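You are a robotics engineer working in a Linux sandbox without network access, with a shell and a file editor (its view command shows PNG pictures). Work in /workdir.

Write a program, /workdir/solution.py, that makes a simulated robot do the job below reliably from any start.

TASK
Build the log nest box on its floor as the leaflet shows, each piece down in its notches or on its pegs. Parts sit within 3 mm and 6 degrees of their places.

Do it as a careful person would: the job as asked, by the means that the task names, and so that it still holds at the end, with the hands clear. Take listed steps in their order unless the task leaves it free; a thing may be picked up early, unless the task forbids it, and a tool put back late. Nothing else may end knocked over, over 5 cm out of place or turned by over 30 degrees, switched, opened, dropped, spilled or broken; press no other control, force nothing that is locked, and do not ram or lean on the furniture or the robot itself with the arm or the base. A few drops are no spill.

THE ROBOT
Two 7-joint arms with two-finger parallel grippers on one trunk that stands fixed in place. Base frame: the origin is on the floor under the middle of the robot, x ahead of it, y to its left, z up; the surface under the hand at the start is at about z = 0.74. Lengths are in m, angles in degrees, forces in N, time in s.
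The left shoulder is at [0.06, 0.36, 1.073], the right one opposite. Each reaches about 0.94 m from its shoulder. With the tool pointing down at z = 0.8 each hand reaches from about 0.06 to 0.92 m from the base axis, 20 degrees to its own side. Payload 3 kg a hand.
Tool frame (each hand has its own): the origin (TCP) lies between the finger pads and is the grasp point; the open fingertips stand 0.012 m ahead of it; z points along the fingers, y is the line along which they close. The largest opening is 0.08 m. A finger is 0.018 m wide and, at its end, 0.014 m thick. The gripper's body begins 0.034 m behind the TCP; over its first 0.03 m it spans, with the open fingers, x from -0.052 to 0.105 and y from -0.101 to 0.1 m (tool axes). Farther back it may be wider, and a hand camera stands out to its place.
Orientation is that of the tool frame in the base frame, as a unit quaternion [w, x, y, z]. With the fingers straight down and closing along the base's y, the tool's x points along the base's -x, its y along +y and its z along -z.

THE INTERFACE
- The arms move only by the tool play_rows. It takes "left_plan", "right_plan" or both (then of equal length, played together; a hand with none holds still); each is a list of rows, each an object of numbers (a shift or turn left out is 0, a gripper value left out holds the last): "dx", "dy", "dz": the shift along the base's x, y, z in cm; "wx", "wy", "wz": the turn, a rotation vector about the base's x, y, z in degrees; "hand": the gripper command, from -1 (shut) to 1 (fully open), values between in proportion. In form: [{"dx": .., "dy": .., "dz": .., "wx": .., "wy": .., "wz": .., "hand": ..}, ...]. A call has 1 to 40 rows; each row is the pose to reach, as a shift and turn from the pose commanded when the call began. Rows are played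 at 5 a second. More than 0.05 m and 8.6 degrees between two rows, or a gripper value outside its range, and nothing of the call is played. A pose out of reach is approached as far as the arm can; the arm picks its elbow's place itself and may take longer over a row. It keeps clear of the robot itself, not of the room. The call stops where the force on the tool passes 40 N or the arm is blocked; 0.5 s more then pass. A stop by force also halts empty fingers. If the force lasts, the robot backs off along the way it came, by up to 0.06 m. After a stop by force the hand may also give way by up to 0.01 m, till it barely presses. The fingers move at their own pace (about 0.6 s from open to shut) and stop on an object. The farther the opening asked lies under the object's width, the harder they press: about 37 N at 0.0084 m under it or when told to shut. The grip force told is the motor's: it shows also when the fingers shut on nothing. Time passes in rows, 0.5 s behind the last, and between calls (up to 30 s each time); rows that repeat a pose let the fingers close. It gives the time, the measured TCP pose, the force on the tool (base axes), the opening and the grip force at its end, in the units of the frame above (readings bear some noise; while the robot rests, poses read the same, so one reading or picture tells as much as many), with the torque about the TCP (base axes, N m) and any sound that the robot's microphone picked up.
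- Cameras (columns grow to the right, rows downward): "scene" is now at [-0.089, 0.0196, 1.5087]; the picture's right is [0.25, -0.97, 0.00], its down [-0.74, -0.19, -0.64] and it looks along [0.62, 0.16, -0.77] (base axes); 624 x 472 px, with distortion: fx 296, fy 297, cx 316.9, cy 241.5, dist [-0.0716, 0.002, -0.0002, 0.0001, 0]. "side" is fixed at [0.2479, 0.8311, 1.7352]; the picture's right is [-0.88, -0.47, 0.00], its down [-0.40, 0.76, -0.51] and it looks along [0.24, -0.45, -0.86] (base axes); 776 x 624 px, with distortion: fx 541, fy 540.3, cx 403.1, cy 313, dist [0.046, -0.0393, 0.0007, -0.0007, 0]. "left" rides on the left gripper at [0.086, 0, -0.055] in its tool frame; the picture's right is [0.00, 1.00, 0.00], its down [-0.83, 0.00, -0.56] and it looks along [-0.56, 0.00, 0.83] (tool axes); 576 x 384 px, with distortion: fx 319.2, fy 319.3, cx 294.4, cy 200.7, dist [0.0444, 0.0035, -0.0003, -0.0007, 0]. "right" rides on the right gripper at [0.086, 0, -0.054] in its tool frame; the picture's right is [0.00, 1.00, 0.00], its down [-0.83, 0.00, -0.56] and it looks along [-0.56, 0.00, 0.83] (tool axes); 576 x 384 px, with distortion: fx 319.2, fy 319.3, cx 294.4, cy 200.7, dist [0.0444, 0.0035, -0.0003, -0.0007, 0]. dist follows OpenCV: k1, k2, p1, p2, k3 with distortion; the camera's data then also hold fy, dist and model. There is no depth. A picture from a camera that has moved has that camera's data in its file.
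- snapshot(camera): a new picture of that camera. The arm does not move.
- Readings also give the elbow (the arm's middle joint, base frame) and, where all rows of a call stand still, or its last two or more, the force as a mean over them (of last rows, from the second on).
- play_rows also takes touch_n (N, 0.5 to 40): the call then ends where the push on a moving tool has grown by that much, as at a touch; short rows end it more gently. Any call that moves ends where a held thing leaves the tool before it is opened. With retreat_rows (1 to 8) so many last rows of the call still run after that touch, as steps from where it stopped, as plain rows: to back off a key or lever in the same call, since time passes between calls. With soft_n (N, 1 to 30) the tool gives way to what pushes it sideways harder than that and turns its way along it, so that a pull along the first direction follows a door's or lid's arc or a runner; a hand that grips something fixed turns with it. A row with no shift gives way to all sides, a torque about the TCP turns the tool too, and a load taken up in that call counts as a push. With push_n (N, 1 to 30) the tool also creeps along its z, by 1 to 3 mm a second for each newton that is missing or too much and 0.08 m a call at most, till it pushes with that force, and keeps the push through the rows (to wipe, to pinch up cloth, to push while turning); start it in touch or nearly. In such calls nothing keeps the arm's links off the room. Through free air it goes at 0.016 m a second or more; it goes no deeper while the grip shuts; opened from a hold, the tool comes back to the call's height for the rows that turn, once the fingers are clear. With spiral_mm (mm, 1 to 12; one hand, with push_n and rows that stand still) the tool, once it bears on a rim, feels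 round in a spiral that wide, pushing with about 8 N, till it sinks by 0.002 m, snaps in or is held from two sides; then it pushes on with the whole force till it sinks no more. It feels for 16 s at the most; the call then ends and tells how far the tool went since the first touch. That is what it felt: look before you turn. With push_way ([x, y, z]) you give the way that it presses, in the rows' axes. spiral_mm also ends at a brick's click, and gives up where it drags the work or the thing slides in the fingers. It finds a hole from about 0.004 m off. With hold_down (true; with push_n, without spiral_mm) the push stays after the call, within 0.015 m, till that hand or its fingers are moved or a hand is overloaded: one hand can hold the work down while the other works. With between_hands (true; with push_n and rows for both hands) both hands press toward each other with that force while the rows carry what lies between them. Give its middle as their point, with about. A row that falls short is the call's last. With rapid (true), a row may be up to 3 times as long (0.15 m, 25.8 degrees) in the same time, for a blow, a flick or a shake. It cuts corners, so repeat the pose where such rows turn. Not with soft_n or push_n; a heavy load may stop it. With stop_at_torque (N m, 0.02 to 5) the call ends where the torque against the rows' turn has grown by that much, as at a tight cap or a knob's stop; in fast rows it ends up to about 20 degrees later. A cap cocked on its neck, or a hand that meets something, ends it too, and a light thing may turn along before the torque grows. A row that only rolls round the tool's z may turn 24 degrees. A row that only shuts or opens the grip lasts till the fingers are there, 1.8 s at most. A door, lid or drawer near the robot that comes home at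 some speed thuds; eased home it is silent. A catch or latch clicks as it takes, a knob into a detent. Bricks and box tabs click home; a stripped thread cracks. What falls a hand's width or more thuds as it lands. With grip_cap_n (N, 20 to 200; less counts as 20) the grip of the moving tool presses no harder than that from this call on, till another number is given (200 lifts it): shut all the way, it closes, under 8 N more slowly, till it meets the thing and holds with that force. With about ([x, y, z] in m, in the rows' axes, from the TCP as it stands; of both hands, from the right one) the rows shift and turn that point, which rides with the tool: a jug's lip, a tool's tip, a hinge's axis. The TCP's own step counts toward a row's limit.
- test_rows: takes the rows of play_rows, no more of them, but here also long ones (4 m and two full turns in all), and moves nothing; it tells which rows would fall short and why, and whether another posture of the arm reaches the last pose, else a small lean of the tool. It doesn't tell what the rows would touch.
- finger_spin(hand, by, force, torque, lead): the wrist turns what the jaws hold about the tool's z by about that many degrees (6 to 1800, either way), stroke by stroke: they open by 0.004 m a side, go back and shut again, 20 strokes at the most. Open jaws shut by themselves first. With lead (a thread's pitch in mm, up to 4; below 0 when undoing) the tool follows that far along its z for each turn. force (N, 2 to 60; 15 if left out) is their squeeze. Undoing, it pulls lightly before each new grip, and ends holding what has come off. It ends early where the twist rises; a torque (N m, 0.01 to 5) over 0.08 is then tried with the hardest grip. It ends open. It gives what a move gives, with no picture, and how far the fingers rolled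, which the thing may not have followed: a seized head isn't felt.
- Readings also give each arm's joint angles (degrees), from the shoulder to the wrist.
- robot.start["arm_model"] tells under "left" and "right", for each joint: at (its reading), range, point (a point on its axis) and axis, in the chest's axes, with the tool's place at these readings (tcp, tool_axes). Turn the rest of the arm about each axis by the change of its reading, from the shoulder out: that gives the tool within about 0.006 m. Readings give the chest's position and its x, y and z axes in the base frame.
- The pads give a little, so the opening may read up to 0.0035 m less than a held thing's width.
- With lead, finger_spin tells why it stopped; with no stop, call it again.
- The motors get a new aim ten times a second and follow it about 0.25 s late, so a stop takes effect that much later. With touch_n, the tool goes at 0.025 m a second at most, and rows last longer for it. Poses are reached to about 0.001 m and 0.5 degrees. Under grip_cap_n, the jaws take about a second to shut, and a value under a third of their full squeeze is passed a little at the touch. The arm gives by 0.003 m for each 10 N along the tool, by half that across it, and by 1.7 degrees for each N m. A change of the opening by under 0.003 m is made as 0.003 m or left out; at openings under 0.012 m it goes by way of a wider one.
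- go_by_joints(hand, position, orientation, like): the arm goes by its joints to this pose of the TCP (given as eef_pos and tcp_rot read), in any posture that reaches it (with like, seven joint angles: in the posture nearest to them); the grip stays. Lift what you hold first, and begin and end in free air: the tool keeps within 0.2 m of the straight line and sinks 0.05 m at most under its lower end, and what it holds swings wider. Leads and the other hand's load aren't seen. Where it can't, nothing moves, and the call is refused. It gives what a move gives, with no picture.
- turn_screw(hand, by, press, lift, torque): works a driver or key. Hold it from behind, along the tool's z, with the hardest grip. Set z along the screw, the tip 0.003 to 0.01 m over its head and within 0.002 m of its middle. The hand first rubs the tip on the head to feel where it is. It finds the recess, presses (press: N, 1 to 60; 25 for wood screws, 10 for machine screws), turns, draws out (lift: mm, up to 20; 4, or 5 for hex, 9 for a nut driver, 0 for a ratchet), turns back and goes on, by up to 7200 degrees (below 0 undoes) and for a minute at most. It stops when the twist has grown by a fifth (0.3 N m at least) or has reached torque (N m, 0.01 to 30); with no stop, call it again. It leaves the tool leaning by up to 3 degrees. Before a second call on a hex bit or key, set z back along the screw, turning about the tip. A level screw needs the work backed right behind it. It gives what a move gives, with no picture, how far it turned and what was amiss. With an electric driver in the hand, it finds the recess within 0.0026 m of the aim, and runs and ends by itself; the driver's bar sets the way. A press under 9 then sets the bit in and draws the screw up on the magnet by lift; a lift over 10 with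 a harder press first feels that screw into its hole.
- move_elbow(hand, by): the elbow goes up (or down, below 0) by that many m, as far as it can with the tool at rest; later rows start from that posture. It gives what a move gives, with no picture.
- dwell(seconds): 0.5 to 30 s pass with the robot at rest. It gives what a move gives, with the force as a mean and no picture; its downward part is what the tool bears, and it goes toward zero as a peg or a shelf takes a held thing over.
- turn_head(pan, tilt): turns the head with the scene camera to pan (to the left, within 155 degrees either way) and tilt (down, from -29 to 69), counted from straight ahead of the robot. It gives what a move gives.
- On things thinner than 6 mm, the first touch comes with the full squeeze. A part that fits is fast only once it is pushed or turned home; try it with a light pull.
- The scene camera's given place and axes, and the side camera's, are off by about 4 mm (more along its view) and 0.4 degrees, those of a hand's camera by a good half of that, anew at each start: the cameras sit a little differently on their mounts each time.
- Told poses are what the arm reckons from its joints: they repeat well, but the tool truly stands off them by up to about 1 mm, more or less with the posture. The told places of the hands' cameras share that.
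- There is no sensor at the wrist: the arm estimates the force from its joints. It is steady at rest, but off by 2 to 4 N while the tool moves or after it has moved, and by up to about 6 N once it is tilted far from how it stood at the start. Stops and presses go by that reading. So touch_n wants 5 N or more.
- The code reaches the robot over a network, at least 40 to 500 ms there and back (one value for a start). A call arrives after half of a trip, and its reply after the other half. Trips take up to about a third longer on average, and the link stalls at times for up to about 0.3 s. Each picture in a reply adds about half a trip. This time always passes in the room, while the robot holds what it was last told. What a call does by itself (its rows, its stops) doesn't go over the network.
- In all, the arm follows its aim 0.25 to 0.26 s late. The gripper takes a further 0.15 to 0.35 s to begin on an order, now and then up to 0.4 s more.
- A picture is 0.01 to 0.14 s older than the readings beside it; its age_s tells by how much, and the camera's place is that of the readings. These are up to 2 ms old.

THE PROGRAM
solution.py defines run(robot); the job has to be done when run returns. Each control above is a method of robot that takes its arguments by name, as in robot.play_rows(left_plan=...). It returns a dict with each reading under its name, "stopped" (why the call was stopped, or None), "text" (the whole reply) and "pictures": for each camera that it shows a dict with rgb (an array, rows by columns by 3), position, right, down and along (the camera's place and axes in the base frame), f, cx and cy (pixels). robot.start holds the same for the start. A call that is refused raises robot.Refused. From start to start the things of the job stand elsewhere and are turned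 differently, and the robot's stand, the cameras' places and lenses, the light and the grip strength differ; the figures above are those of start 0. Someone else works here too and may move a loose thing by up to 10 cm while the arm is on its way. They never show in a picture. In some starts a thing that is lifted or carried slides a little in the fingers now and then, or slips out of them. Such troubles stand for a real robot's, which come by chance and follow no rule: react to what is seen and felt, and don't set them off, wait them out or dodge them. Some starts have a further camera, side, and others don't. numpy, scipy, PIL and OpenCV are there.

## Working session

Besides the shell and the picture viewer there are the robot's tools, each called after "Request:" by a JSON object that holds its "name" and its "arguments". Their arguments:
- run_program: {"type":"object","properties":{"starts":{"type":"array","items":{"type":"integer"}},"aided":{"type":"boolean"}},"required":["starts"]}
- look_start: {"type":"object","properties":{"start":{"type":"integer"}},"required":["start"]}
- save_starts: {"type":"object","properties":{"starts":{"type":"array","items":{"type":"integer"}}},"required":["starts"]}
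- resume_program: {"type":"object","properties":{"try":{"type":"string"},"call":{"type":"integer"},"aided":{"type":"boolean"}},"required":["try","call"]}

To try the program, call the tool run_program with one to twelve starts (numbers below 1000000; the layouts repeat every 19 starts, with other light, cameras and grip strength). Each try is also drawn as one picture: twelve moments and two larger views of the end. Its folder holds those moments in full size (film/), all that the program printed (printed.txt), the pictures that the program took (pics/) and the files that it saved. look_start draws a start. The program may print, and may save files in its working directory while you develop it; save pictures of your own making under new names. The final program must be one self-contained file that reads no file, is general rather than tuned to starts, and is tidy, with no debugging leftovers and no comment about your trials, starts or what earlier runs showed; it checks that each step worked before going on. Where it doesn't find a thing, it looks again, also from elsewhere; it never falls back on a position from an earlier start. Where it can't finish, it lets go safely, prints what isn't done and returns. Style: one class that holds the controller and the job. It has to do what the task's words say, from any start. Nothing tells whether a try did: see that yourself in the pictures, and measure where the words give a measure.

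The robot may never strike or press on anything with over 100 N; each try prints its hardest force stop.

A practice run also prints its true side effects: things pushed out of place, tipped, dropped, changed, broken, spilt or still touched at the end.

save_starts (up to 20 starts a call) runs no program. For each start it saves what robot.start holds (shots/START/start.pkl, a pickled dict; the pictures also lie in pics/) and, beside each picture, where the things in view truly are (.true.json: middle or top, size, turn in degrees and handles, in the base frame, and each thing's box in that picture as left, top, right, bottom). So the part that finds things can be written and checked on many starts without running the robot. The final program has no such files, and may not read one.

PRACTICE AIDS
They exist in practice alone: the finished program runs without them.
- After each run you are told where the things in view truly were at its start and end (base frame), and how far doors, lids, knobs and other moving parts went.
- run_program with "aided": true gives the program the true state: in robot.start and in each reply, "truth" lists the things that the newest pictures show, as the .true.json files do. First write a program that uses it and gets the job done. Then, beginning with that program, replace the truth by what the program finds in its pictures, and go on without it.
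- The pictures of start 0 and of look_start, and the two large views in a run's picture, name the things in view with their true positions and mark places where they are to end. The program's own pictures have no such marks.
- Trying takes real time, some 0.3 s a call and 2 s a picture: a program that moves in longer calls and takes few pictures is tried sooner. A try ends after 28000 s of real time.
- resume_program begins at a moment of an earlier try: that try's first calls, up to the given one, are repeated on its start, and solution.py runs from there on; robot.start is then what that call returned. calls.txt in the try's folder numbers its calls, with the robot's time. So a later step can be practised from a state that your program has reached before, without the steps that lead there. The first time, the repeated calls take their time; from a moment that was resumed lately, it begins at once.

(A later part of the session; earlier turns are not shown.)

```bash
cd /workdir; cat src/e_job.py
```

```text
    def survey(self):
        """Finds the table, the leaflet, the house and the loose parts anew."""
        views = self.overview()
        self.ground = find_ground(views)
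        self.fixtures = [find_leaflet(views, self.ground)]
        self.ground *= 1 - hull_of(height_map(self.fixtures) > 20 * MM, 0)
        guesses = [part for part in candidates(views, SECTIONS, 0.45) if self.ground[cells(part.pose[:3, 3])]]
        if not self.calibrated:
            likeliest = []
            for part in guesses:
                if len(likeliest) < 14 and not clashes(part, likeliest):
                    likeliest.append(part)
            fit(views, [([part], ON_TABLE) for part in likeliest], self.fixtures, (6, 5, 4, 3, 2, 2), self.mounts)
        self.loose = []
        self.find_house(views, [part.pose for part in guesses if part.kind == "floor"])
        self.find_loose(views, [part for part in guesses if part.kind != "floor"])
        if not self.calibrated:
            self.calibrate(views)
        self.find_missing(views)
        for count in range(1, len(self.house))[-2:]:
            if not self.sits(views, self.house[count]):
                del self.house[count:]
                self.find_missing(views)
                break
        self.find_rolls(views)
        self.find_ridge(views)

    def calibrate(self, views):
        """Finds how each camera truly sits on its hand."""
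        for hand in HANDS[::-1]:
            middle = self.shoulders[hand][:2] * [1, 0.6] + [0.42, 0]
            spots = [part.pose[:2, 3] for part in self.house + self.loose]
            views += self.close_views(hand, min(spots, key=lambda spot: norm(spot - middle)))
        bodies = [([part], leeway(part)) for part in self.house + self.loose]
        fit(views, bodies, self.scene(), (8, 5, 3, 2, 2, 2), self.mounts)
        self.calibrated = True

    def house_at(self, pose, count):
        """The floor, lying flat at that place, with so many pieces on it."""
        floor = resting("floor", *pose[:2, 3], heading(pose))
        return [make_part("floor", floor)] + [make_part(kind, floor @ place) for kind, place in STEPS[:count]]

    def pieces_to_come(self):
        return self.house_at(self.house[0].pose, len(STEPS))[len(self.house):]

    def find_house(self, views, poses):
        """Finds the house where it stood or at one of the poses, with the next piece if that has come to sit."""
        options = []
        for pose in [part.pose for part in self.house[:1]] + poses:
            if self.house and pose[:3, 0] @ self.house[0].pose[:3, 0] < 0:
                pose = pose @ frame(yaw=180)
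            house = self.house_at(pose, len(self.house[1:]))
            near = best_views(views, house[0])
            fit(near, [(house, ON_TABLE)], house + self.fixtures, (8, 6, 4, 3, 2))
            options.append((joint_agreement(near, house, house + self.fixtures), house))
        score, house = max(options, key=lambda option: option[0], default=(0, None))
        if score < 0.5:
            raise RuntimeError("the floor was not found")
        self.house = house
        self.house += [piece for piece in self.pieces_to_come()[:1] if self.sits(views, piece)]

    def sits(self, views, piece):
        """Whether the pictures show a piece of the house in its place."""
        seen, near, scene = changed(piece), best_views(views, piece), without(self.scene(), piece)
        fit(near, [([seen], IN_PLACE)], scene, (5, 4, 3, 2))
        off, angle = apart(seen.pose, piece.pose)
        return off < 2.5 * MM and angle < 5 and likeness(near, seen, scene) > 0.62

    def missing(self):
        """How many parts of each kind are needed and not found yet. The ridge counts as a long log."""
        needed = Counter(piece.kind.replace("ridge", "long log") for piece in self.pieces_to_come())
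        return needed - Counter(part.kind for part in self.loose)

    def find_loose(self, views, guesses):
        """Finds the parts that stand on the table, and logs that lie on their sides."""
        bars = [*product(("long log", "short log"), lies("long log")[:2]), ("gable", UPRIGHT)]
        found = []
        for guess in guesses:
            if clashes(guess, self.scene() + found):
                continue
            options = [make_part(kind, resting(kind, *guess.pose[:2, 3], heading(guess.pose), lie))
                       for kind, lie in (bars if SECTIONS[guess.kind][0] == "wood" else [(guess.kind, UPRIGHT)])]
            best = likeliest_fit(views, options, leeway, self.scene() + found)
            if best.likeness > 0.72:
                found.append(best)
        for part in sorted(found, key=lambda part: -part.likeness):
            if self.missing()[part.kind]:
                self.loose.append(part)

    def find_missing(self, views):
        """Seeks the missing parts in any pose; failing that, looks closely where things went amiss and at the house."""
        spots = [self.house[0].pose[:3, 3], *self.mishaps[-1:]]
        while self.missing():
            if any([self.find_fallen(views, kind) for kind in self.missing()]):
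                continue
            if not spots:
                break
            spot = spots.pop()
            views += self.close_views(self.nearer_hand(spot), spot)

    def find_fallen(self, views, kind):
        """Seeks one more part of that kind, and tells whether it found one."""
        guesses = fallen_guesses(views, kind, self.scene(), self.ground)
        part = likeliest_fit(views, guesses, lambda part: ANYHOW, self.scene())
        if part.likeness < 0.62 or not self.ground[cells(part.pose[:3, 3])]:
            return False
        if not askew(part):
            part.pose = settled(part)
            fit(best_views(views, part), [([part], leeway(part))], self.scene(), (4, 3, 2))
        self.loose.append(part)
        return True

    def find_rolls(self, views):
        """Tells the logs that have come to rest on an edge from those that lie on a face."""
        for log in [part for part in self.loose if part.kind in LOGS and part.likeness < 0.82]:
            options = [changed(log, pose=raised(log.pose, 1) @ frame(roll=roll)) for roll in (45, -45)]
            rolled = likeliest_fit(views, options, lambda part: ANYHOW, without(self.scene(), log))
            if rolled.likeness > log.likeness + 0.05:
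                log.pose = rolled.pose

    def find_ridge(self, views):
        """Tells the ridge from the long logs by its peg. In doubt, it looks closely at the likeliest two."""
        if any(piece.kind == "ridge" for piece in self.house):
            return
        options = [Record(log=log, pose=pose) for log in self.loose if log.kind == "long log"
                   for pose in [log.pose, log.pose @ frame(roll=180)][: 1 if lie_of(log) is UPRIGHT else 2]]

        def score(option):
            return peg_likeness(views, option.pose, without(self.scene(), option.log))

        rivals = sorted(options, key=score)[-2:]
        if len(rivals) == 2 and score(rivals[1]) < score(rivals[0]) + 0.2:
            for spot in (rival.pose[:3, 3] for rival in rivals):
                views += self.close_views(self.nearer_hand(spot), spot)
        best = max(options, key=score, default=None)
        if best and score(best) > (0.42 if self.missing()["long log"] else 0):
            best.log.kind, best.log.shape, best.log.pose = "ridge", SHAPES["ridge"], best.pose

    # ------------------------------------------------------------ planning

    def berth(self, hand, tool, width, cloud):
        """What it costs to have the hand there with that width between its fingers, and the opening that suits best."""
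        best = (np.inf, None)
        strain = np.inf if tool[2, 2] > -0.45 else max(self.strain(hand, pose) for pose in (tool, backed(tool, 90)))
        if strain < np.inf and self.arm_gap(hand, tool, cloud) > 0:
            strain += 4 * min(sum(norm(tool[:3, 3] - spot) < 0.02 for spot in self.mishaps), 2)
            for play in (1.5, 2.5, 3.5, 5, 8):
                boxes = hand_boxes(width, width + 2 * play)
                gap = gap_to(cloud, tool, boxes)
                if gap < 1 or gap_to_table(tool, boxes) < 0.4:
                    break
                best = min(best, (strain + 6 / (gap + 0.5) + 4 / play, width + 2 * play))
        return best

    def holds(self, part, obstacles, ways):
        """How those of the grips that can do so hold the part where it is."""
        cloud = cloud_of([other for other in without(obstacles, part) if distance(other, part) < 0.45])
        for grip, turn in product(ways, turns(part.kind)):
            cost, opening = self.berth(grip.hand, part.pose @ turn @ grip.pose, grip.width, cloud)
            if opening:
                yield make_hold(grip, part.pose @ turn, opening, cost)

    def effort(self, part, obstacles):
        """The cost of the best way to take a part up; HOPELESS at most."""
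        holds = islice(self.holds(part, obstacles, grips(part.kind, True)), 12)
        return min([HOPELESS, *(hold.cost for hold in holds)])

    def make_plan(self, act, part, take, goal, cost=0.0, **more):
        """A plan to take a part by that hold and bring it to the goal; up is the way in which it comes off there."""
        plan = Record(act=act, part=part, start=take.pose, goal=goal, up=UP, cost=take.cost + cost,
                      hand=take.grip.hand, grip=take.grip.pose, seat=take.grip.pose,
                      width=take.grip.width, opening=take.opening, release=take.opening)
        return changed(plan, **more)

    def carries(self, act, part, takes, goal, **more):
        """The plans that bring a part from one of these holds to the goal."""
        puts = self.holds(make_part(part.kind, goal), without(self.scene(), part), grips_of(takes))
        return [self.make_plan(act, part, take, put.pose, put.berth, release=put.opening, **more)
                for put in puts for take in takes if take.grip is put.grip]

    def first_workable(self, plans):
        """The cheapest of the plans whose whole way is clear and within the arm's reach."""
        for plan in cheapest(plans, 25):
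            self.park(other_than(plan.hand))
            if self.wound_up(plan.hand) and not self.held:
                self.park(plan.hand)
            take, put = plan.start @ plan.grip, plan.goal @ plan.grip
            lifted = self.tool(plan.hand) if self.held else backed(take, 90)
            there = self.route(plan.hand, self.tool(plan.hand), lifted)
            across = self.route(plan.hand, lifted, raised(put, 70, plan.up), plan)
            if there and across:
                poses = there[::-5][::-1] + [take] + across[::5] + across[-1:] + [put]
                if not any("fall short" in key for key in self.robot.test_rows(**self.rows(plan.hand, poses))):
                    return plan
        return None

    def room(self, obstacles, rim=30):
        """A map of how far each cell is from the obstacles and from a strip (mm) along the table's rim."""
        free = cv2.erode(self.ground, np.ones((rim + 1, rim + 1))) * (height_map(obstacles) < 2 * MM)
        return cv2.distanceTransform(free.astype(np.uint8), cv2.DIST_L2, 5) * CELL

    def free_spots(self, part, lie, obstacles):
        """Places and headings on the open table for a part, roomy and near ones first."""
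        room, wanted = self.room(obstacles), 0.12 if part.kind == "gable" else 0.06
        places, spots = GRID[::12, ::12].reshape(-1, 2), []
        way = norm(places - part.pose[:2, 3], axis=1) + norm(places - self.house[0].pose[:2, 3], axis=1)
        for yaw in range(0, 180 if lie is UPRIGHT else 360, 30):
            footprint = apply(frame(yaw=yaw) @ lie, part.shape.cloud[::7])[:, :2]
            gap = room[cells(places[:, None] + footprint)].min(1)
            spots += [(way[i] - 15 * min(gap[i], wanted), *places[i], yaw) for i in np.flatnonzero(gap > 0.022)]
        return [spot[1:] for spot in sorted(spots)]

    def plans_aside(self, part, takes, act):
        """Plans that bring a part from these holds to where it can be taken at ease, even once the house has grown."""
        kind, to_come = part.kind, self.pieces_to_come()
        obstacles = without(self.scene(), part) + to_come
        puts = cheapest(put for piece in [piece for piece in to_come if piece.kind == kind][:1]
                        for put in self.holds(piece, self.house, grips(kind)))
        usable = grips_of(put for put in puts if put.cost < puts[0].cost + 8) or grips(kind)
        lie = min(lies(kind), key=lambda lie: (lie @ takes[0].grip.pose)[2, 2])
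        plans = []
        for spot in self.free_spots(part, lie, obstacles)[:1500]:
            later = make_part(kind, resting(kind, *spot, lie if kind == "chimney" else UPRIGHT))
            if options := self.carries(act, part, takes, resting(kind, *spot, lie)):
                if any(hold.berth < 2.5 for hold in self.holds(later, obstacles, usable[:20])):
                    plans.append(options)
            if len(plans) == 6:
                break
        return sum(plans, [])

    def plan_aside(self, part, rough=False):
        takes = cheapest(islice(self.holds(part, self.scene(), grips(part.kind, rough)), 30), 6)
        return takes and self.first_workable(self.plans_aside(part, takes, self.fetch))

    def plan_shove(self, part):
        """A plan to slide a part with the shut fingertips to where it is easier to take, or has more room."""
        others = without(self.scene(), part)
        room, taken, cloud, plans = self.room(others), self.room(others, 0) < 3 * MM, cloud_of(others), []

        def merit(shift):
            there = changed(part, pose=frame(*shift) @ part.pose)
            farness = min(norm((there.pose[:3, 3] - shoulder)[:2]) for shoulder in self.shoulders.values())
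            roominess = np.minimum(room[cells(cloud_of([there]))], 0.1).mean()
            return 200 * roominess - 600 * max(farness, 0.78) - self.effort(there, others)

        for path in (path @ level(part)[:3, :3].T for path in slides(part)):
            overlaps = taken[cells(cloud_of([part]) + path[:, None])].mean(1)
            if max(overlaps) > overlaps[0] + 0.01 or (gain := merit(path[-1]) - merit(path[0])) <= 0:
                continue
            for (tips, lean), hand in product(fingertips(part), HANDS):
                tool = level(part) @ tips
                cost = max(self.berth(hand, frame(*shift) @ tool, 0, cloud)[0] for shift in path[[0, 2, 6, -1]])
                if cost < np.inf:
                    grip = Record(hand=hand, pose=inv(part.pose) @ tool, width=0, cost=lean / 8 - gain)
                    take = make_hold(grip, part.pose, 0, cost)
                    plans.append(self.make_plan(self.shove, part, take, frame(*path[-1]) @ part.pose, path=path))
        return self.first_workable(plans)

    def plan_righting(self, part):
        """A plan that takes a fallen part a step towards standing upright on the table."""
        if askew(part):
            return self.plan_aside(part) or self.plan_aside(part, True)
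< truncated lines 263-268 >
        return self.first_workable(plans)

    def plan_access(self, parts):
        """A plan that moves one of the parts, or what hems it in, to a better place."""
        efforts = [self.effort(part, self.scene()) for part in parts]
        blockers = [other for part, effort in zip(parts, efforts) for other in without(self.loose, *parts)
                    if distance(part, other) < 0.2 and effort > self.effort(part, without(self.scene(), other)) + 4]
        plans = chain((self.plan_aside(part) for part in blockers + parts),
                      (self.plan_aside(part, True) for part in parts + blockers),
                      (self.plan_shove(part) for part in parts if part.kind != "chimney" and not askew(part)))
        return next(filter(None, plans), None)

    def plan_building(self, parts, piece):
        """A plan that builds one of the parts in as that piece; those near the house go first."""
        plans = []
        for part in parts:
            takes = list(self.holds(part, self.scene(), grips(part.kind)))
            farness = 15 * min(distance(part, self.house[0]), 0.28)
            plans += [changed(plan, cost=plan.cost + farness) for plan in
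                      self.carries(self.build_in, part, takes, piece.pose, up=piece.pose[:3, 2]) if plan.cost < 18]
        return self.first_workable(plans)

    def plan_next(self):
        """The next thing to do: right what has fallen, clear away what the house would hem in, or build."""
        fallen = [part for part in self.loose
                  if askew(part) or (lie_of(part) is not UPRIGHT and part.kind != "chimney")]
        for part in sorted(fallen, key=lambda part: -cloud_of([part])[:, 2].mean()):
            if plan := self.plan_righting(part) or self.plan_access([part]):
                return plan

        piece = self.pieces_to_come()[0]
        standing, grown = without(self.loose, *fallen), self.house + [piece] + self.fixtures
        hemmed = [part for part in standing if distance(part, self.house[0]) < 0.3
                  and self.effort(part, grown) > min(self.effort(part, self.fixtures) + 3, HOPELESS / 2)]
        urgent = [part for part in hemmed if part.kind == piece.kind][:1]
        for part in without(hemmed, *urgent):
            if plan := self.plan_aside(part) or self.plan_access([part]):
                return plan
        for parts in (urgent, [part for part in standing if part.kind == piece.kind]):
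            if plan := self.plan_building(parts, piece) or self.plan_access(parts):
                return plan
        raise RuntimeError(f"found no {piece.kind} that a hand can get at")

    # ------------------------------------------------------------ handling

    def lenience(self):
        """By how much the checks by eye ease after setbacks, since poor light may be to blame."""
        return 0.04 * min(self.setbacks, 4)

    def confirm(self, hand, part):
        """Looks whether a loose part and its neighbours lie as they should, and corrects the part's pose."""
        views, others = [self.look(hand)], without(self.scene(), part)
        fit(views, [([part], leeway(part))], self.scene(), (12, 8, 5, 3, 2, 2))
        rolled = likeness(views, changed(part, pose=part.pose @ frame(roll=90)), others) if part.kind in LOGS else 0
        if likeness(views, part, others) < max(0.6 - self.lenience(), rolled - 0.04):
            raise RuntimeError(f"the {part.kind} does not lie as expected")
        if part.kind == "long log" and peg_likeness(views, part.pose, others) > 0.32 + self.lenience() / 2:
            raise RuntimeError("the long log shows the ridge's peg")
        for other in without(self.loose, part):
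            share, amount = agreement([shrunk(views[0])], other, self.scene())
            if amount > 30 and share < 0.35:
                raise RuntimeError(f"a {other.kind} is no longer where it was")

    def reach(self, hand, tool, opening):
        """Goes along the fingers to the pose, ready to stop at a touch."""
        self.reaching = Record(hand=hand, opening=opening)
        self.play(hand, [backed(tool, way) for way in range(85, -1, -5)], touch_n=8)
        if apart(self.tool(hand), tool)[0] > 3.5 * MM:
            raise RuntimeError(f"the {hand} hand met something")

    def approach(self, plan):
        """Brings the fingers to the plan's part, after a close look at it."""
        plan.part.pose = plan.start
        self.travel(plan.hand, backed(plan.start @ plan.grip, 90), plan.opening)
        self.confirm(plan.hand, plan.part)
        self.reach(plan.hand, plan.part.pose @ plan.grip, plan.opening)

    def squeeze(self, hand, width):
        """Shuts the fingers, with a halt just short of the part so that they meet it gently."""
        self.set_fingers(hand, width + 3)
        shut = self.set_fingers(hand, 0) or self.set_fingers(hand, 0)
        if not shut or abs(self.width(hand) - width) > 1 + width / 10:
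            raise RuntimeError(f"the {hand} fingers did not close on their part")

    def pick(self, plan):
        """Takes the plan's part up. One that lies askew may be wedged, so it is drawn straight up."""
        self.approach(plan)
        self.squeeze(plan.hand, plan.width)
        self.loose, self.held = without(self.loose, plan.part), plan
        self.withdraw(plan.hand, UP if askew(plan.part) else None)

    def sight(self):
        """Measures how the held part sits in the fingers, and gives the picture."""
        plan = self.held
        view, tool = self.look(plan.hand), self.tool(plan.hand)
        plan.part.pose = tool @ inv(plan.grip)
        fit_held(shrunk(view), plan.part, tool)
        plan.seat = inv(plan.part.pose) @ tool
        return view

    def sight_house(self):
        """Measures, in one picture, both the held part and where the house stands."""
        views, part = [self.sight()], self.held.part
        if agreement([shrunk(views[0])], part, [])[0] < (0.3 if part.kind == "chimney" else 0.44) - self.lenience():
            raise RuntimeError(f"the {part.kind} does not sit in the fingers as it should")
        self.house = self.house_at(self.house[0].pose, len(self.house) - 1)
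        scene = self.scene() + [part]
        fit(views, [(self.house, HOUSE)], scene, (8, 5, 3, 2, 2))
        if joint_agreement(views, self.house, scene) < 0.35:
            raise RuntimeError("the house is no longer as it was")

    def shortfall(self, goal):
        """By how many mm the held part stays above the goal."""
        return (self.tool(self.held.hand) - goal @ self.held.seat)[:3, 3] @ self.held.up / MM

    def lower(self, goal, start):
        """Brings the held part down onto the goal by touch, from that height."""
        plan = self.held
        heights = [*range(start, 20, -5), 20, 19, 17, *range(15, 0, -2), -0.3]
        self.reaching = Record(hand=plan.hand, opening=plan.release)
        self.play(plan.hand, [raised(goal, height, plan.up) @ plan.seat for height in heights], touch_n=8)

    def seat_on(self, goal, start):
        """Lowers a piece into its place, and tells whether it went down.

        A chimney that stops on its peg is pressed lightly, and failing that feels round for the hole.
        """
        hand = self.held.hand
        self.lower(goal, start)
        if self.held.part.kind != "chimney":
            return self.shortfall(goal) < 3
        for search in ({}, {"spiral_mm": 3}):
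            if 7 <= self.shortfall(goal) < 18:
                self.play(hand, [self.tool(hand)] * 9, push_n=9, push_way=[0, 0, -1], **search)
        return self.shortfall(goal) < 7

    def release(self):
        """Lets go and draws the hand back."""
        plan, self.held = self.held, None
        self.set_fingers(plan.hand, plan.release)
        self.withdraw(plan.hand)

    def set_down(self, plan):
        self.travel(plan.hand, raised(plan.goal, 70) @ plan.seat)
        self.sight()
        self.move(plan.hand, raised(plan.goal, 70) @ plan.seat)
        self.lower(plan.goal, 65)
        if self.shortfall(plan.goal) > 8 + 4 * self.setbacks:
            self.ground *= height_map([changed(plan.part, pose=plan.goal)]) == 0
            raise RuntimeError(f"something lies where the {plan.part.kind} was to be set down")
        self.release()
        plan.part.pose = plan.goal
        self.loose.append(plan.part)
        self.confirm(plan.hand, plan.part)

    def fetch(self, plan):
        self.pick(plan)
        self.set_down(plan)

    def put_away(self):
        """Sets the held part down on the open table."""
        held = self.held
        held.part.pose = self.tool(held.hand) @ inv(held.grip)
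        grip = Record(hand=held.hand, pose=held.grip, width=held.width, cost=0)
        plan = self.first_workable(self.plans_aside(held.part, [make_hold(grip, held.part.pose, 0, 0)], self.set_down))
        if not plan:
            raise RuntimeError(f"there is no place to put the {held.part.kind}")
        self.held = plan
        self.set_down(plan)

    def shove(self, plan):
        """Presses lightly on the part's top and drags it."""
        self.approach(plan)
        tool = raised(plan.part.pose @ plan.grip, -2)
        self.play(plan.hand, [tool, tool] + [frame(*shift) @ tool for shift in plan.path])
        self.withdraw(plan.hand)
        plan.part.pose = plan.goal
        self.confirm(plan.hand, plan.part)

    def hand_over(self, plan):
        """One hand lifts a part that lies on its side; the other takes it over by its flanks and stands it up."""
        other, grip = other_than(plan.hand), second_grip(plan.part)
        self.pick(plan)
        self.travel(plan.hand, plan.goal @ plan.grip)
        self.sight()
        self.travel(other, backed(plan.part.pose @ grip, 90), 46)
        self.reach(other, plan.part.pose @ grip, 46)
        self.squeeze(other, 22)
        self.release()
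        self.held = changed(plan, hand=other, grip=grip, seat=grip, width=22, release=38)
        self.put_away()

    def build_in(self, plan):
        hand, part = plan.hand, plan.part
        place = inv(self.house[0].pose) @ plan.goal
        # a roof goes onto its pegs a little uphill from where it comes to rest
        target = self.aim @ raised(place, 2.1 * place[2, 1], place[:3, 1])
        self.pick(plan)
        self.travel(hand, raised(self.house[0].pose @ target, 70, plan.up) @ plan.seat)
        self.sight_house()
        for height, shift in ATTEMPTS:
            self.move(hand, raised(self.house[0].pose @ target, height, plan.up) @ plan.seat)
            self.sight_house()
            if self.seat_on(self.house[0].pose @ target @ frame(shift * MM), height - 2):
                break
        else:
            raise RuntimeError(f"the {part.kind} does not go down")
        self.release()
        views = [self.look(hand)]
        part.pose = self.house[0].pose @ place
        fit(views, [(self.house, HOUSE), ([part], IN_PLACE)], self.scene() + [part], (10, 7, 5, 3, 2, 2))
        off, angle = apart(part.pose, self.house[0].pose @ place)
        if off > 6 * MM or angle > 6 or likeness(views, part, self.scene()) < 0.5:
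            raise RuntimeError(f"the {part.kind} does not sit in its place")
        self.house = self.house_at(self.house[0].pose, len(self.house))
        if len(self.house[1:]) in range(6, 17, 2):
            self.plumb()

    def plumb(self):
        """The notches' play adds up: measures how far the top has strayed, and aims the next pieces against it."""
        floor, count, strays = self.house[0].pose, len(self.house[1:]), []
        for view in self.close_views(self.nearer_hand(floor[:3, 3]), floor[:3, 3], back=0.08):
            house = self.house_at(floor, count)
            scene = house + self.loose + self.fixtures
            fit([view], [(house, HOUSE)], scene, (8, 5, 3, 2))
            fit([view], [(house[:3], PLAY), (house[-4:], PLAY)], scene, (3, 2, 2))
            strays.append(untwist(inv(house[0].pose) @ house[-1].pose @ inv(STEPS[count - 1][1])))
        if strays:
            self.strays.append(np.mean(strays, axis=0))
            self.aim = twist(np.clip(-0.7 * self.strays[-1] - 0.45 * sum(self.strays), -1.2 * PLAY, 1.2 * PLAY))

    def clear_hands(self):
        """Draws back a hand that is down among the parts, and puts what is still held on the table."""
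        if self.reaching and self.held and self.held.hand == self.reaching.hand:
            self.withdraw(self.held.hand, self.held.up)
        elif self.reaching:
            self.set_fingers(self.reaching.hand, self.reaching.opening)
            self.withdraw(self.reaching.hand)
        if self.held:
            self.put_away()

    def let_go(self):
        """As a last resort, lowers what is still held straight down till it touches, and leaves it there."""
        if held := self.held:
            held.up, held.part.pose = UP, self.tool(held.hand) @ inv(held.seat)
            height = int((cloud_of([held.part])[:, 2].min() - TABLE) / MM)
            self.lower(raised(held.part.pose, -height), height)
            self.release()

    # ------------------------------------------------------------ the job

    def carry_out(self, plan):
        """Where a plan fails, its places are noted, so that the next one goes another way."""
        try:
            plan.act(plan)
        except self.troubles:
            self.mishaps += [(plan.start @ plan.grip)[:3, 3], self.tool(plan.hand)[:3, 3]]
            raise

    def build_next(self):
        """Gets one more piece to sit, and tells whether that succeeded. After a setback it takes stock anew."""
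        count, sure = len(self.house), bool(self.house)
        self.mishaps, self.setbacks = [], 0
        for _ in range(MOST_MOVES):
            try:
                if sure:
                    self.carry_out(self.plan_next())
                else:
                    self.clear_hands()
                    self.survey()
                if len(self.house) > count:
                    return True
                sure = True
            except self.troubles as trouble:
                print(f"Piece {max(count, 1)}: {trouble}.")
                self.setbacks, sure = self.setbacks + 1, False
                if self.setbacks > MOST_SETBACKS:
                    break
        return False

    def build(self):
        while len(self.house) <= len(STEPS) and self.build_next():
            pass

    def finish(self):
        """Frees and parks both hands, and tells what is not done."""
        for act in (self.clear_hands, self.let_go, *(partial(self.park, hand) for hand in HANDS)):
            try:
                act()
            except self.troubles as trouble:
                print(f"While clearing the hands: {trouble}.")
        left = [kind for kind, _ in STEPS[len(self.house[1:]):]]
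        print(f"Not built in: {', '.join(left)}." if left else "The nest box is built.")


def run(robot):
    builder = NestBoxBuilder(robot)
    builder.build()
    builder.finish()
```

```bash
cd /workdir; cat src/b_vision.py
```

```text
# ---------------------------------------------------------------- fitting shapes to pictures

MOUNT = spread(3, 3, 3, 0.3, 0.3, 0.3)
IN_HAND = spread(3, 0.4, 2, 0.7, 3, 0.4)
SWING = spread(2, 0.8, 1.5, 0.5, 2.2, 0.5)


def make_view(picture, hand, tool, width):
    """A hand camera's picture with its lens, its told place and the pixels that the fingers leave free."""
    told = np.eye(4)
    told[:3] = np.transpose([picture[key] for key in ("right", "down", "along", "position")])
    told = twist(untwist(told))
    view = Record(hand=hand, told=told, pose=told, rgb=np.asarray(picture["rgb"]),
                  focal=np.array([picture["f"], picture.get("fy", picture["f"])]),
                  centre=np.array([picture["cx"], picture["cy"]]), dist=picture.get("dist", np.zeros(5)))
    view.light = (view.rgb / np.float32(255)) ** 1.5
    view.free = np.ones(view.rgb.shape[:2], np.uint8)
    gap = width / MM / 2
    for side, (thick, top, tip) in product((-1, 1), ((17, -8, 13), (32, -36, -8))):
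        finger = box(-11, 11, side * (gap - 1), side * (gap + thick), top, tip).reshape(-1, 3) * MM
        corners = project(view, apply(tool, finger)).astype(np.int32)
        cv2.fillConvexPoly(view.free, cv2.convexHull(corners), 0)
    return view


def shrunk(view):
    """The view at half its size, for things so near that their edges are soft."""
    light = cv2.resize(cv2.GaussianBlur(view.light, (0, 0), 0.5), None, fx=0.5, fy=0.5, interpolation=cv2.INTER_AREA)
    return changed(view, light=light, free=view.free[::2, ::2], focal=view.focal / 2, centre=view.centre / 2 - 0.25)


def project(view, points):
    """Pixels of points; what lies behind the camera or far aside lands outside the picture."""
    local = apply(inv(view.pose), points)
    x, y = (np.clip(local[..., i] / np.maximum(local[..., 2], 1e-6), -1.5, 1.5) for i in (0, 1))
    k1, k2, p1, p2, k3 = view.dist
    r = x * x + y * y
    gain = 1 + r * (k1 + r * (k2 + r * k3))
    bent = [x * gain + 2 * p1 * x * y + p2 * (r + 2 * x * x), y * gain + 2 * p2 * x * y + p1 * (r + 2 * y * y)]
    return np.stack(bent, -1) * view.focal + view.centre


def sample(image, pixels, outside=None):
    mode = cv2.BORDER_REPLICATE if outside is None else cv2.BORDER_CONSTANT
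    return cv2.remap(image, pixels.astype(np.float32), None, cv2.INTER_LINEAR, borderMode=mode, borderValue=outside)


def pierces(planes, eye, points):
    """Whether the lines from the eye to the points pass through a convex solid."""
    near, far = (p @ planes[:, :3].T + planes[:, 3] + 0.2 * MM for p in (points, eye))
    with np.errstate(divide="ignore", invalid="ignore"):
        cross = near / (near - far)
    enter = np.where(near > 0, np.where(far <= 0, cross, np.inf), 0).max(1)
    leave = np.where(far > 0, np.where(near <= 0, cross, -np.inf), 1).min(1)
    return enter < leave


def in_sight(view, points, scene):
    """Indices of the points that lie in the picture, hidden by neither a finger nor a part of the scene."""
    pixels = project(view, points)
    i = np.flatnonzero(((pixels > 4) & (pixels < np.subtract(view.free.shape[::-1], 5))).all(1))
    i = i[view.free[pixels[i, 1].astype(int), pixels[i, 0].astype(int)] > 0]
    for part in scene:
        into = inv(part.pose)
        eye, local = apply(into, view.pose[:3, 3]), apply(into, points[i])
        near = np.flatnonzero(pierces(part.shape.bounds, eye, local))
        if len(near):
            i = np.delete(i, near[np.any([pierces(s, eye, local[near]) for s in part.shape.solids], 0)])
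    return i


def outline(view, part, scene):
    """Indices of the part's edge samples that should show as edges in the picture."""
    shape = part.shape
    sight = apply(inv(part.pose), view.pose[:3, 3]) - shape.points
    one, other = ((normals * sight).sum(1) > 0 for normals in shape.normals)
    i = np.flatnonzero((one != other) | (one & shape.sharp))
    return i[in_sight(view, apply(part.pose, shape.points[i]), [part] + [p for p in scene if p is not part])]


def find_edges(view, points, pieces, radius):
    """Looks across each projected edge piece for the picture's edge."""
    pixels = project(view, points)
    along = project(view, points + pieces / 2) - project(view, points - pieces / 2)
    length = norm(along, axis=1) + 1e-9
    along /= length[:, None]
    across = along[:, ::-1] * [1, -1]
    steps = np.arange(-radius - 2, radius + 2.1, 0.5)
    lines = pixels[:, None] + across[:, None] * steps[:, None]
    profile = sum(sample(view.light, lines + k * along[:, None]) for k in (-1, 0, 1)) / 3
    slope = 2 * norm(gaussian_filter1d(profile, 1.4, axis=1, order=1), axis=2)
    peaks = (slope >= np.roll(slope, 1, 1)) & (slope > np.roll(slope, -1, 1)) & (abs(steps) <= radius)
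    best = np.clip((peaks * slope * np.exp(-(steps / radius) ** 2)).argmax(1), 1, len(steps) - 2)
    row = np.arange(len(points))
    before, peak, after = (slope[row, best + k] for k in (-1, 0, 1))
    offset = steps[best] + 0.25 * np.clip((before - after) / np.minimum(before - 2 * peak + after, -1e-9), -1, 1)
    contrast = peak / (profile[row, best].mean(1) + 0.08) * peaks.any(1)
    gradient = np.stack([((project(view, points + d) - pixels) * across).sum(1) for d in np.eye(3) * 1e-5], 1) / 1e-5
    return Record(offset=offset, strength=np.clip((contrast - 0.03) / 0.12, 0, 1),
                  share=np.minimum(length / 4, 1), gradient=gradient)


def leverage(pose, points, gradient):
    """How the edge offsets change when the points move with a twist of that pose."""
    local = gradient @ pose[:3, :3]
    return np.c_[local, np.cross(apply(inv(pose), points), local)]


def fit(views, bodies, scene, radii, mounts=None):
    """Moves bodies till their edges lie on those in the pictures, searching within ever smaller radii (pixels).

    A body is a list of parts that move as one, with the spread of its first part's pose.
    Given the cameras' mounts, it corrects these too.
    """
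    spreads = [s for _, s in bodies]
    moved = np.zeros((len(bodies), 6))
    if mounts:
        spreads += [MOUNT] * len(HANDS) + [MOUNT / 10] * len(views)
        moved = np.vstack([moved, [untwist(mounts[hand]) for hand in HANDS], np.zeros((len(views), 6))])
    trust = 1 / np.concatenate(spreads) ** 2
    for turn, radius in enumerate(radii):
        if turn % 3 == 0:
            shown = [[[(part, outline(view, part, scene)) for part in parts] for parts, _ in bodies] for view in views]
        blocks = []
        for (v, view), (b, (parts, _)) in product(enumerate(views), enumerate(bodies)):
            points = np.vstack([apply(p.pose, p.shape.points[i]) for p, i in shown[v][b]])
            if len(points) < 8:
                continue
            pieces = np.vstack([p.shape.pieces[i] @ p.pose[:3, :3].T for p, i in shown[v][b]])
            edges = find_edges(view, points, pieces, radius)
            slots, effect = [b], leverage(parts[0].pose, points, edges.gradient)
            if mounts:
                slots += [len(bodies) + HANDS.index(view.hand), len(bodies) + len(HANDS) + v]
                effect = np.hstack([effect, np.tile(-leverage(view.pose, points, edges.gradient), 2)])
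            blocks.append((np.add.outer(np.multiply(slots, 6), range(6)).ravel(), effect, edges))
        step = np.zeros(moved.size)
        for power in (0, 1, 1, 2, 2, 2):
            matrix, pull = np.diag(trust), -trust * moved.ravel()
            for columns, effect, edges in blocks:
                miss = (edges.offset - effect @ step[columns]) / max(0.5, radius / 4)
                weighted = effect.T * edges.strength * edges.share / (1 + miss ** 2) ** power / max(1, radius / 3) ** 2
                matrix[np.ix_(columns, columns)] += weighted @ effect
                pull[columns] += weighted @ edges.offset
            step = np.linalg.solve(matrix, pull)
        moved += step.reshape(-1, 6)
        for (parts, _), motion in zip(bodies, step.reshape(-1, 6)):
            shift = parts[0].pose @ twist(motion) @ inv(parts[0].pose)
            for part in parts:
                part.pose = shift @ part.pose
        if mounts:
            mounts.update(zip(HANDS, map(twist, moved[len(bodies):])))
            for view, drift in zip(views, moved[-len(views):]):
                view.pose = view.told @ mounts[view.hand] @ twist(drift)


def agreement(views, part, scene, among=None):
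    """The share of the part's visible edges (or of some among them) that the pictures bear out, and their amount."""
    found = total = 0.0
    for view in views:
        i = outline(view, part, scene)
        i = i if among is None else i[among[i]]
        if len(i):
            pieces = part.shape.pieces[i] @ part.pose[:3, :3].T
            edges = find_edges(view, apply(part.pose, part.shape.points[i]), pieces, 2)
            found += (edges.share * edges.strength * (abs(edges.offset) < 1.3)).sum()
            total += edges.share.sum()
    return found / max(total, 1.0), total


def joint_agreement(views, parts, scene):
    """The same share for several parts together; it tends to a half where little of them shows."""
    shares, amounts = np.transpose([agreement(views, part, scene) for part in parts])
    return (shares @ amounts + 8) / (amounts.sum() + 17)


def likeness(views, part, scene):
    """How well the pictures bear out a part: its lengthwise edges and the others count alike."""
    lengthwise = abs(part.shape.pieces[:, 0]) > 0.99 * norm(part.shape.pieces, axis=1)
    shares = [agreement(views, part, scene, among) for among in (lengthwise, ~lengthwise)]
    return np.mean([share for share, amount in shares if amount > 4] or [0])


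def peg_likeness(views, pose, scene):
    """How well the pictures bear out the ridge's peg on a long log at that pose."""
    ridge = make_part("ridge", pose)
    share, amount = agreement(best_views(views, ridge), ridge, scene, ridge.shape.points[:, 2] > 12.5 * MM)
    return share * amount / (amount + 4)


def fit_held(view, part, tool):
    """Fits a held part, which may have sunk or swung in the fingers, from many poses, and keeps the likeliest fit."""
    seat, coarse, fits = inv(tool) @ part.pose, shrunk(view), []
    down = tool[:3, :3] @ (tool[2, :3] * [-1, 0, -1]) / norm(tool[2, [0, 2]])
    for k, offset in enumerate(np.random.default_rng(0).normal(size=(32, 6)) * SWING):
        part.pose = raised(tool, 2 * (k % 8), down) @ twist(offset * (k >= 8)) @ seat
        if k >= 8:
            fit([coarse], [([part], IN_HAND)], [], (6, 4, 3))
        fit([view], [([part], IN_HAND)], [], (5, 3, 2, 2))
        moved = part.pose @ inv(seat)
        sunk = max((moved - tool)[:3, 3] @ down / MM, 0)
        strangeness = norm(untwist(inv(raised(tool, sunk, down)) @ moved) / SWING) ** 2 + 1.2 * np.sqrt(sunk)
        fits.append((agreement([view], part, [])[0] - 0.015 * strangeness, part.pose))
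    part.pose = max(fits, key=lambda pair: pair[0])[1]


def best_views(views, part, count=5):
    """The views that show most of a part."""
    def shown(view):
        points = cloud_of([part])[::10]
        return len(in_sight(view, points, [])) / norm(view.pose[:3, 3] - points.mean(0))
    return sorted(views, key=shown)[-count:]


def likeliest_fit(views, guesses, leeway, scene):
    """Fits each guess, and gives the one that the pictures bear out best, with its likeness."""
    best = Record(likeness=0)
    for part in guesses:
        near = best_views(views, part)
        fit(near, [([part], leeway(part))], scene, (8, 6, 4, 3, 2))
        part.likeness = likeness(near, part, scene)
        if part.likeness > best.likeness and not clashes(part, scene):
            best = part
    return best


# ---------------------------------------------------------------- finding parts on the table

CELL = 2 * MM
GRID = np.stack(np.meshgrid(np.arange(0.12, 1.1, CELL), np.arange(-0.7, 1.08, CELL), indexing="ij"), -1)


def grid_at(height):
    return np.dstack([GRID, np.full(GRID.shape[:2], TABLE + height * MM)])


def ramp(values, zero, one):
    return np.clip((values - zero) / (one - zero), 0, 1)


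def colours(view):
    """How much each pixel looks like wood, roof, chimney, paper and bare table, judged against the table's colour."""
    tone = np.log(cv2.GaussianBlur(view.rgb.astype(np.float32), (0, 0), 0.7) + 8)
    middle = project(view, grid_at(0)[70:400:4, 130:750:4])
    spots = sample(tone, middle)[sample(view.free, middle, 0) > 0]
    tone -= np.median(spots[spots[:, 1] < np.percentile(spots[:, 1], 60)], axis=0)
    bright, red, blue = tone[..., 1], tone[..., 0] - tone[..., 1], tone[..., 2] - tone[..., 1]
    return {
        "wood": ramp(bright - 2 * blue, 0.4, 0.8) * ramp(red, -0.45, -0.3) * ramp(blue, 0.14, 0.06),
        "green": ramp(red, -0.3, -0.5) * ramp(blue, -0.3, -0.15),
        "black": ramp(blue - red, 0.15, 0.35) * ramp(bright, 0.6, 0.3) * ramp(red, -0.6, -0.45),
        "paper": cv2.morphologyEx(ramp(bright, 0.5, 0.8) * ramp(blue, -0.02, 0.08), cv2.MORPH_CLOSE, np.ones((7, 7))),
        "bare": ramp(np.hypot(red, blue), 0.22, 0.14) * ramp(bright, 0.8, 0.6),
    }


def plan_of(views, colour, height):
    """A map of that colour on the level at that height (mm), from all views, the steep ones counting most."""
    points = grid_at(height)
    total, weights = np.zeros(GRID.shape[:2], np.float32), np.full(GRID.shape[:2], 1e-6, np.float32)
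    for view in views:
        pixels, sight = project(view, points), view.pose[:3, 3] - points
        weight = sample(view.free, pixels, 0) * (sight[..., 2] / norm(sight, axis=2)) ** 8
        total += weight * sample(view.colours[colour], pixels)
        weights += weight
    return total / weights


def stencil(half_length, half_width, yaw):
    """A filter that answers to a filled rectangle (mm) with an empty surround."""
    reach = int((np.hypot(half_length, half_width) + 10) * MM / CELL)
    x, y = np.mgrid[-reach:reach + 1, -reach:reach + 1] * CELL / MM
    c, s = np.cos(np.radians(yaw)), np.sin(np.radians(yaw))
    u, v = abs(c * x + s * y) - half_length, abs(c * y - s * x) - half_width
    zones = (np.maximum(u, v) < -1, (abs(v - 6) < 3) & (u < 0), (abs(u - 6) < 3) & (v < 0))
    return sum(weight * zone / zone.sum() for weight, zone in zip((1, -0.5, -0.5), zones)).astype(np.float32)


# kind: colour, and sections as (height, half length, half width, weight)
SECTIONS = {
    "floor": ("wood", [(15, 105, 85, 1)]),
    "long log": ("wood", [(13, 94, 11, 1)]),
    "short log": ("wood", [(13, 76, 11, 1)]),
    "gable": ("wood", [(13, 76, 11, 0.5), (44, 38, 11, 0.7)]),
    "roof": ("green", [(6, 98, 50, 1)]),
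    "chimney": ("black", [(13, 8, 8, 0.5), (36, 10, 10, 0.5)]),
}


def candidates(views, kinds, least):
    """Likely upright parts of these kinds, the likeliest first."""
    plans = {key: plan_of(views, *key) for key in {(SECTIONS[k][0], s[0]) for k in kinds for s in SECTIONS[k][1]}}
    found = []
    for kind in kinds:
        colour, sections = SECTIONS[kind]
        best, yaws = np.zeros(GRID.shape[:2], np.float32), np.zeros(GRID.shape[:2])
        for yaw in range(0, 180, 180 if kind == "chimney" else 4):
            score = sum(weight * cv2.filter2D(plans[colour, height], -1, stencil(length, width, yaw))
                        for height, length, width, weight in sections)
            yaws[score > best] = yaw
            best = np.maximum(best, score)
        for i, j in np.argwhere((best > least) & (best == cv2.dilate(best, np.ones((15, 15))))):
            found.append((best[i, j], make_part(kind, resting(kind, *GRID[i, j], yaws[i, j]))))
    return [part for _, part in sorted(found, key=lambda pair: -pair[0])]


def hull_of(mask, share):
    """The convex hull of a map's larger patches."""
    rims = cv2.findContours(mask.astype(np.uint8), cv2.RETR_EXTERNAL, cv2.CHAIN_APPROX_SIMPLE)[0]
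    if not rims:
        raise RuntimeError("the table or the leaflet was not seen")
    least = share * max(map(cv2.contourArea, rims))
    points = np.vstack([rim for rim in rims if cv2.contourArea(rim) >= least])
    return cv2.fillConvexPoly(np.zeros(mask.shape, np.float32), cv2.convexHull(points), 1)


def find_ground(views):
    """A map of the table's top."""
    return hull_of(cv2.morphologyEx(plan_of(views, "bare", 0), cv2.MORPH_OPEN, np.ones((25, 25))) > 0.6, 0.15)


def find_leaflet(views, ground):
    """The leaflet on its stand, from the two near corners of its bright patch."""
    paper = GRID[hull_of(plan_of(views, "paper", 2) * ground > 0.5, 0.2) > 0]
    right, left = (paper[(paper @ [1, side * 0.6]).argmin()] for side in (1, -1))
    x, y = left - right
    return make_part("leaflet", resting("leaflet", *(left + right) / 2, np.degrees(np.arctan2(-x, y))))


def cells(points):
    """The maps' indices at these points."""
    index = np.clip(np.round((points[..., :2] - GRID[0, 0]) / CELL), 0, np.subtract(GRID.shape[:2], 1)).astype(int)
    return index[..., 0], index[..., 1]


def height_map(parts):
    """How high the parts stand over each cell of the table."""
    heights, cloud = np.zeros(GRID.shape[:2]), cloud_of(parts)
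    np.maximum.at(heights, cells(cloud), cloud[:, 2] - TABLE)
    return cv2.morphologyEx(heights, cv2.MORPH_CLOSE, np.ones((5, 5)))


# ---------------------------------------------------------------- finding a part that fell, however it lies

def edge_field(view, scene):
    """Each pixel's edge as a vector at twice its angle; edges that the scene accounts for count less."""
    light = cv2.GaussianBlur(view.light, (0, 0), 0.7)
    down, right = np.gradient(light, axis=(0, 1))
    field = np.dstack([(right ** 2 - down ** 2).sum(2), (2 * right * down).sum(2)])
    size = norm(field, axis=2) + 1e-12
    weight = view.free.astype(np.float32)
    for part in scene:
        for pixel in project(view, apply(part.pose, part.shape.points[outline(view, part, scene)])):
            cv2.circle(weight, pixel.round().astype(int), 2, 0.2, -1)
    weight *= ramp(np.sqrt(size) / (light.mean(2) + 0.08), 0.03, 0.15) / size
    return cv2.GaussianBlur(field * weight[..., None], (0, 0), 1.5)


def apply_each(poses, points):
    return points @ poses[:, :3, :3].transpose(0, 2, 1) + poses[:, None, :3, 3]


def dropped(shape, turn, spots, heights):
    """The poses in which a part, turned so, tips to rest over each of the spots."""
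    points = apply(turn, shape.cloud)
    middle = points.mean(0)
    points = points[points[:, 2].argsort()] - middle
    feet = points[np.unique(np.round(points[:, :2] / (12 * MM)) @ [1e3, 1], return_index=True)[1]]
    lift = heights[cells(spots[:, None] + feet[:, :2])] - feet[:, 2]
    slope = np.zeros((len(spots), 2))
    for step in 0.25 * 0.75 ** np.arange(13):
        lever = feet[(lift - slope @ feet[:, :2].T).argmax(1), :2]
        slope += step * lever / np.maximum(norm(lever, axis=1, keepdims=True), 0.04)
    tilts = Rotation.from_rotvec(np.arctan(slope) @ [[0, -1, 0], [1, 0, 0]]).as_matrix()
    poses = np.tile(turn, (len(spots), 1, 1))
    poses[:, :3, :3] = tilts @ turn[:3, :3]
    poses[:, :3, 3] = np.c_[spots, TABLE + (lift - slope @ feet[:, :2].T).max(1)] - tilts @ middle
    return poses


def promise(views, kind, colour, poses):
    """A quick score for many like poses of a part, from its colour and its edges."""
    shape = SHAPES[kind]
    core = core_of(shape)[:: len(shape.cloud) // 8]
    score = np.mean([sample(view.colours[colour], project(view, apply_each(poses, core)), 1) for view in views], (0, 2))
    likely = np.flatnonzero(score > 0.6)
    score *= 0.2
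    for view in views if len(likely) else ():
        model = make_part(kind, poses[likely[len(likely) // 2]])
        i = outline(view, model, [])
        i = i[:: len(i) // 30 + 1]
        if len(i):
            start, end = (project(view, apply(model.pose, shape.points[i] + k * shape.pieces[i])) for k in (0, 1))
            angle = 2 * np.arctan2(*(end - start).T[::-1])
            edges = sample(view.edges, project(view, apply_each(poses[likely], shape.points[i])), 0)
            score[likely] -= (edges * np.c_[np.cos(angle), np.sin(angle)]).sum(2).mean(1) / len(views)
    return score


def fallen_guesses(views, kind, scene, ground):
    """Likely poses of a part that lies on the table or on anything in the scene, the likeliest first."""
    colour, guesses = SECTIONS[kind][0], []
    heights = height_map(scene)
    for view in views:
        view.edges = edge_field(view, scene)
    coloured = np.max([plan_of(views, colour, height) for height in range(10, 200, 24)], axis=0) * ground > 0.6
    places = GRID[::2, ::2][coloured[::2, ::2]]
    tiles = np.round(places / 0.16) @ [1e3, 1]
    for spots in (places[tiles == tile] for tile in np.unique(tiles)):
        near = best_views(views, make_part("floor", resting("floor", *spots.mean(0), 0)))
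        slants = (0, 35, -35) if kind in LOGS and heights[cells(spots)].max() > 50 * MM else (0,)
        for lie, slant, yaw in product(lies(kind)[: 2 if kind in LOGS else 3], slants, range(0, 180, 5)):
            poses = dropped(SHAPES[kind], frame(yaw=yaw, pitch=slant) @ lie, spots, heights)
            score = promise(near, kind, colour, poses)
            guesses += [(score[i], poses[i]) for i in score.argsort()[-2:]]
    return [make_part(kind, pose) for _, pose in sorted(guesses, key=lambda guess: -guess[0])[:80]]
```

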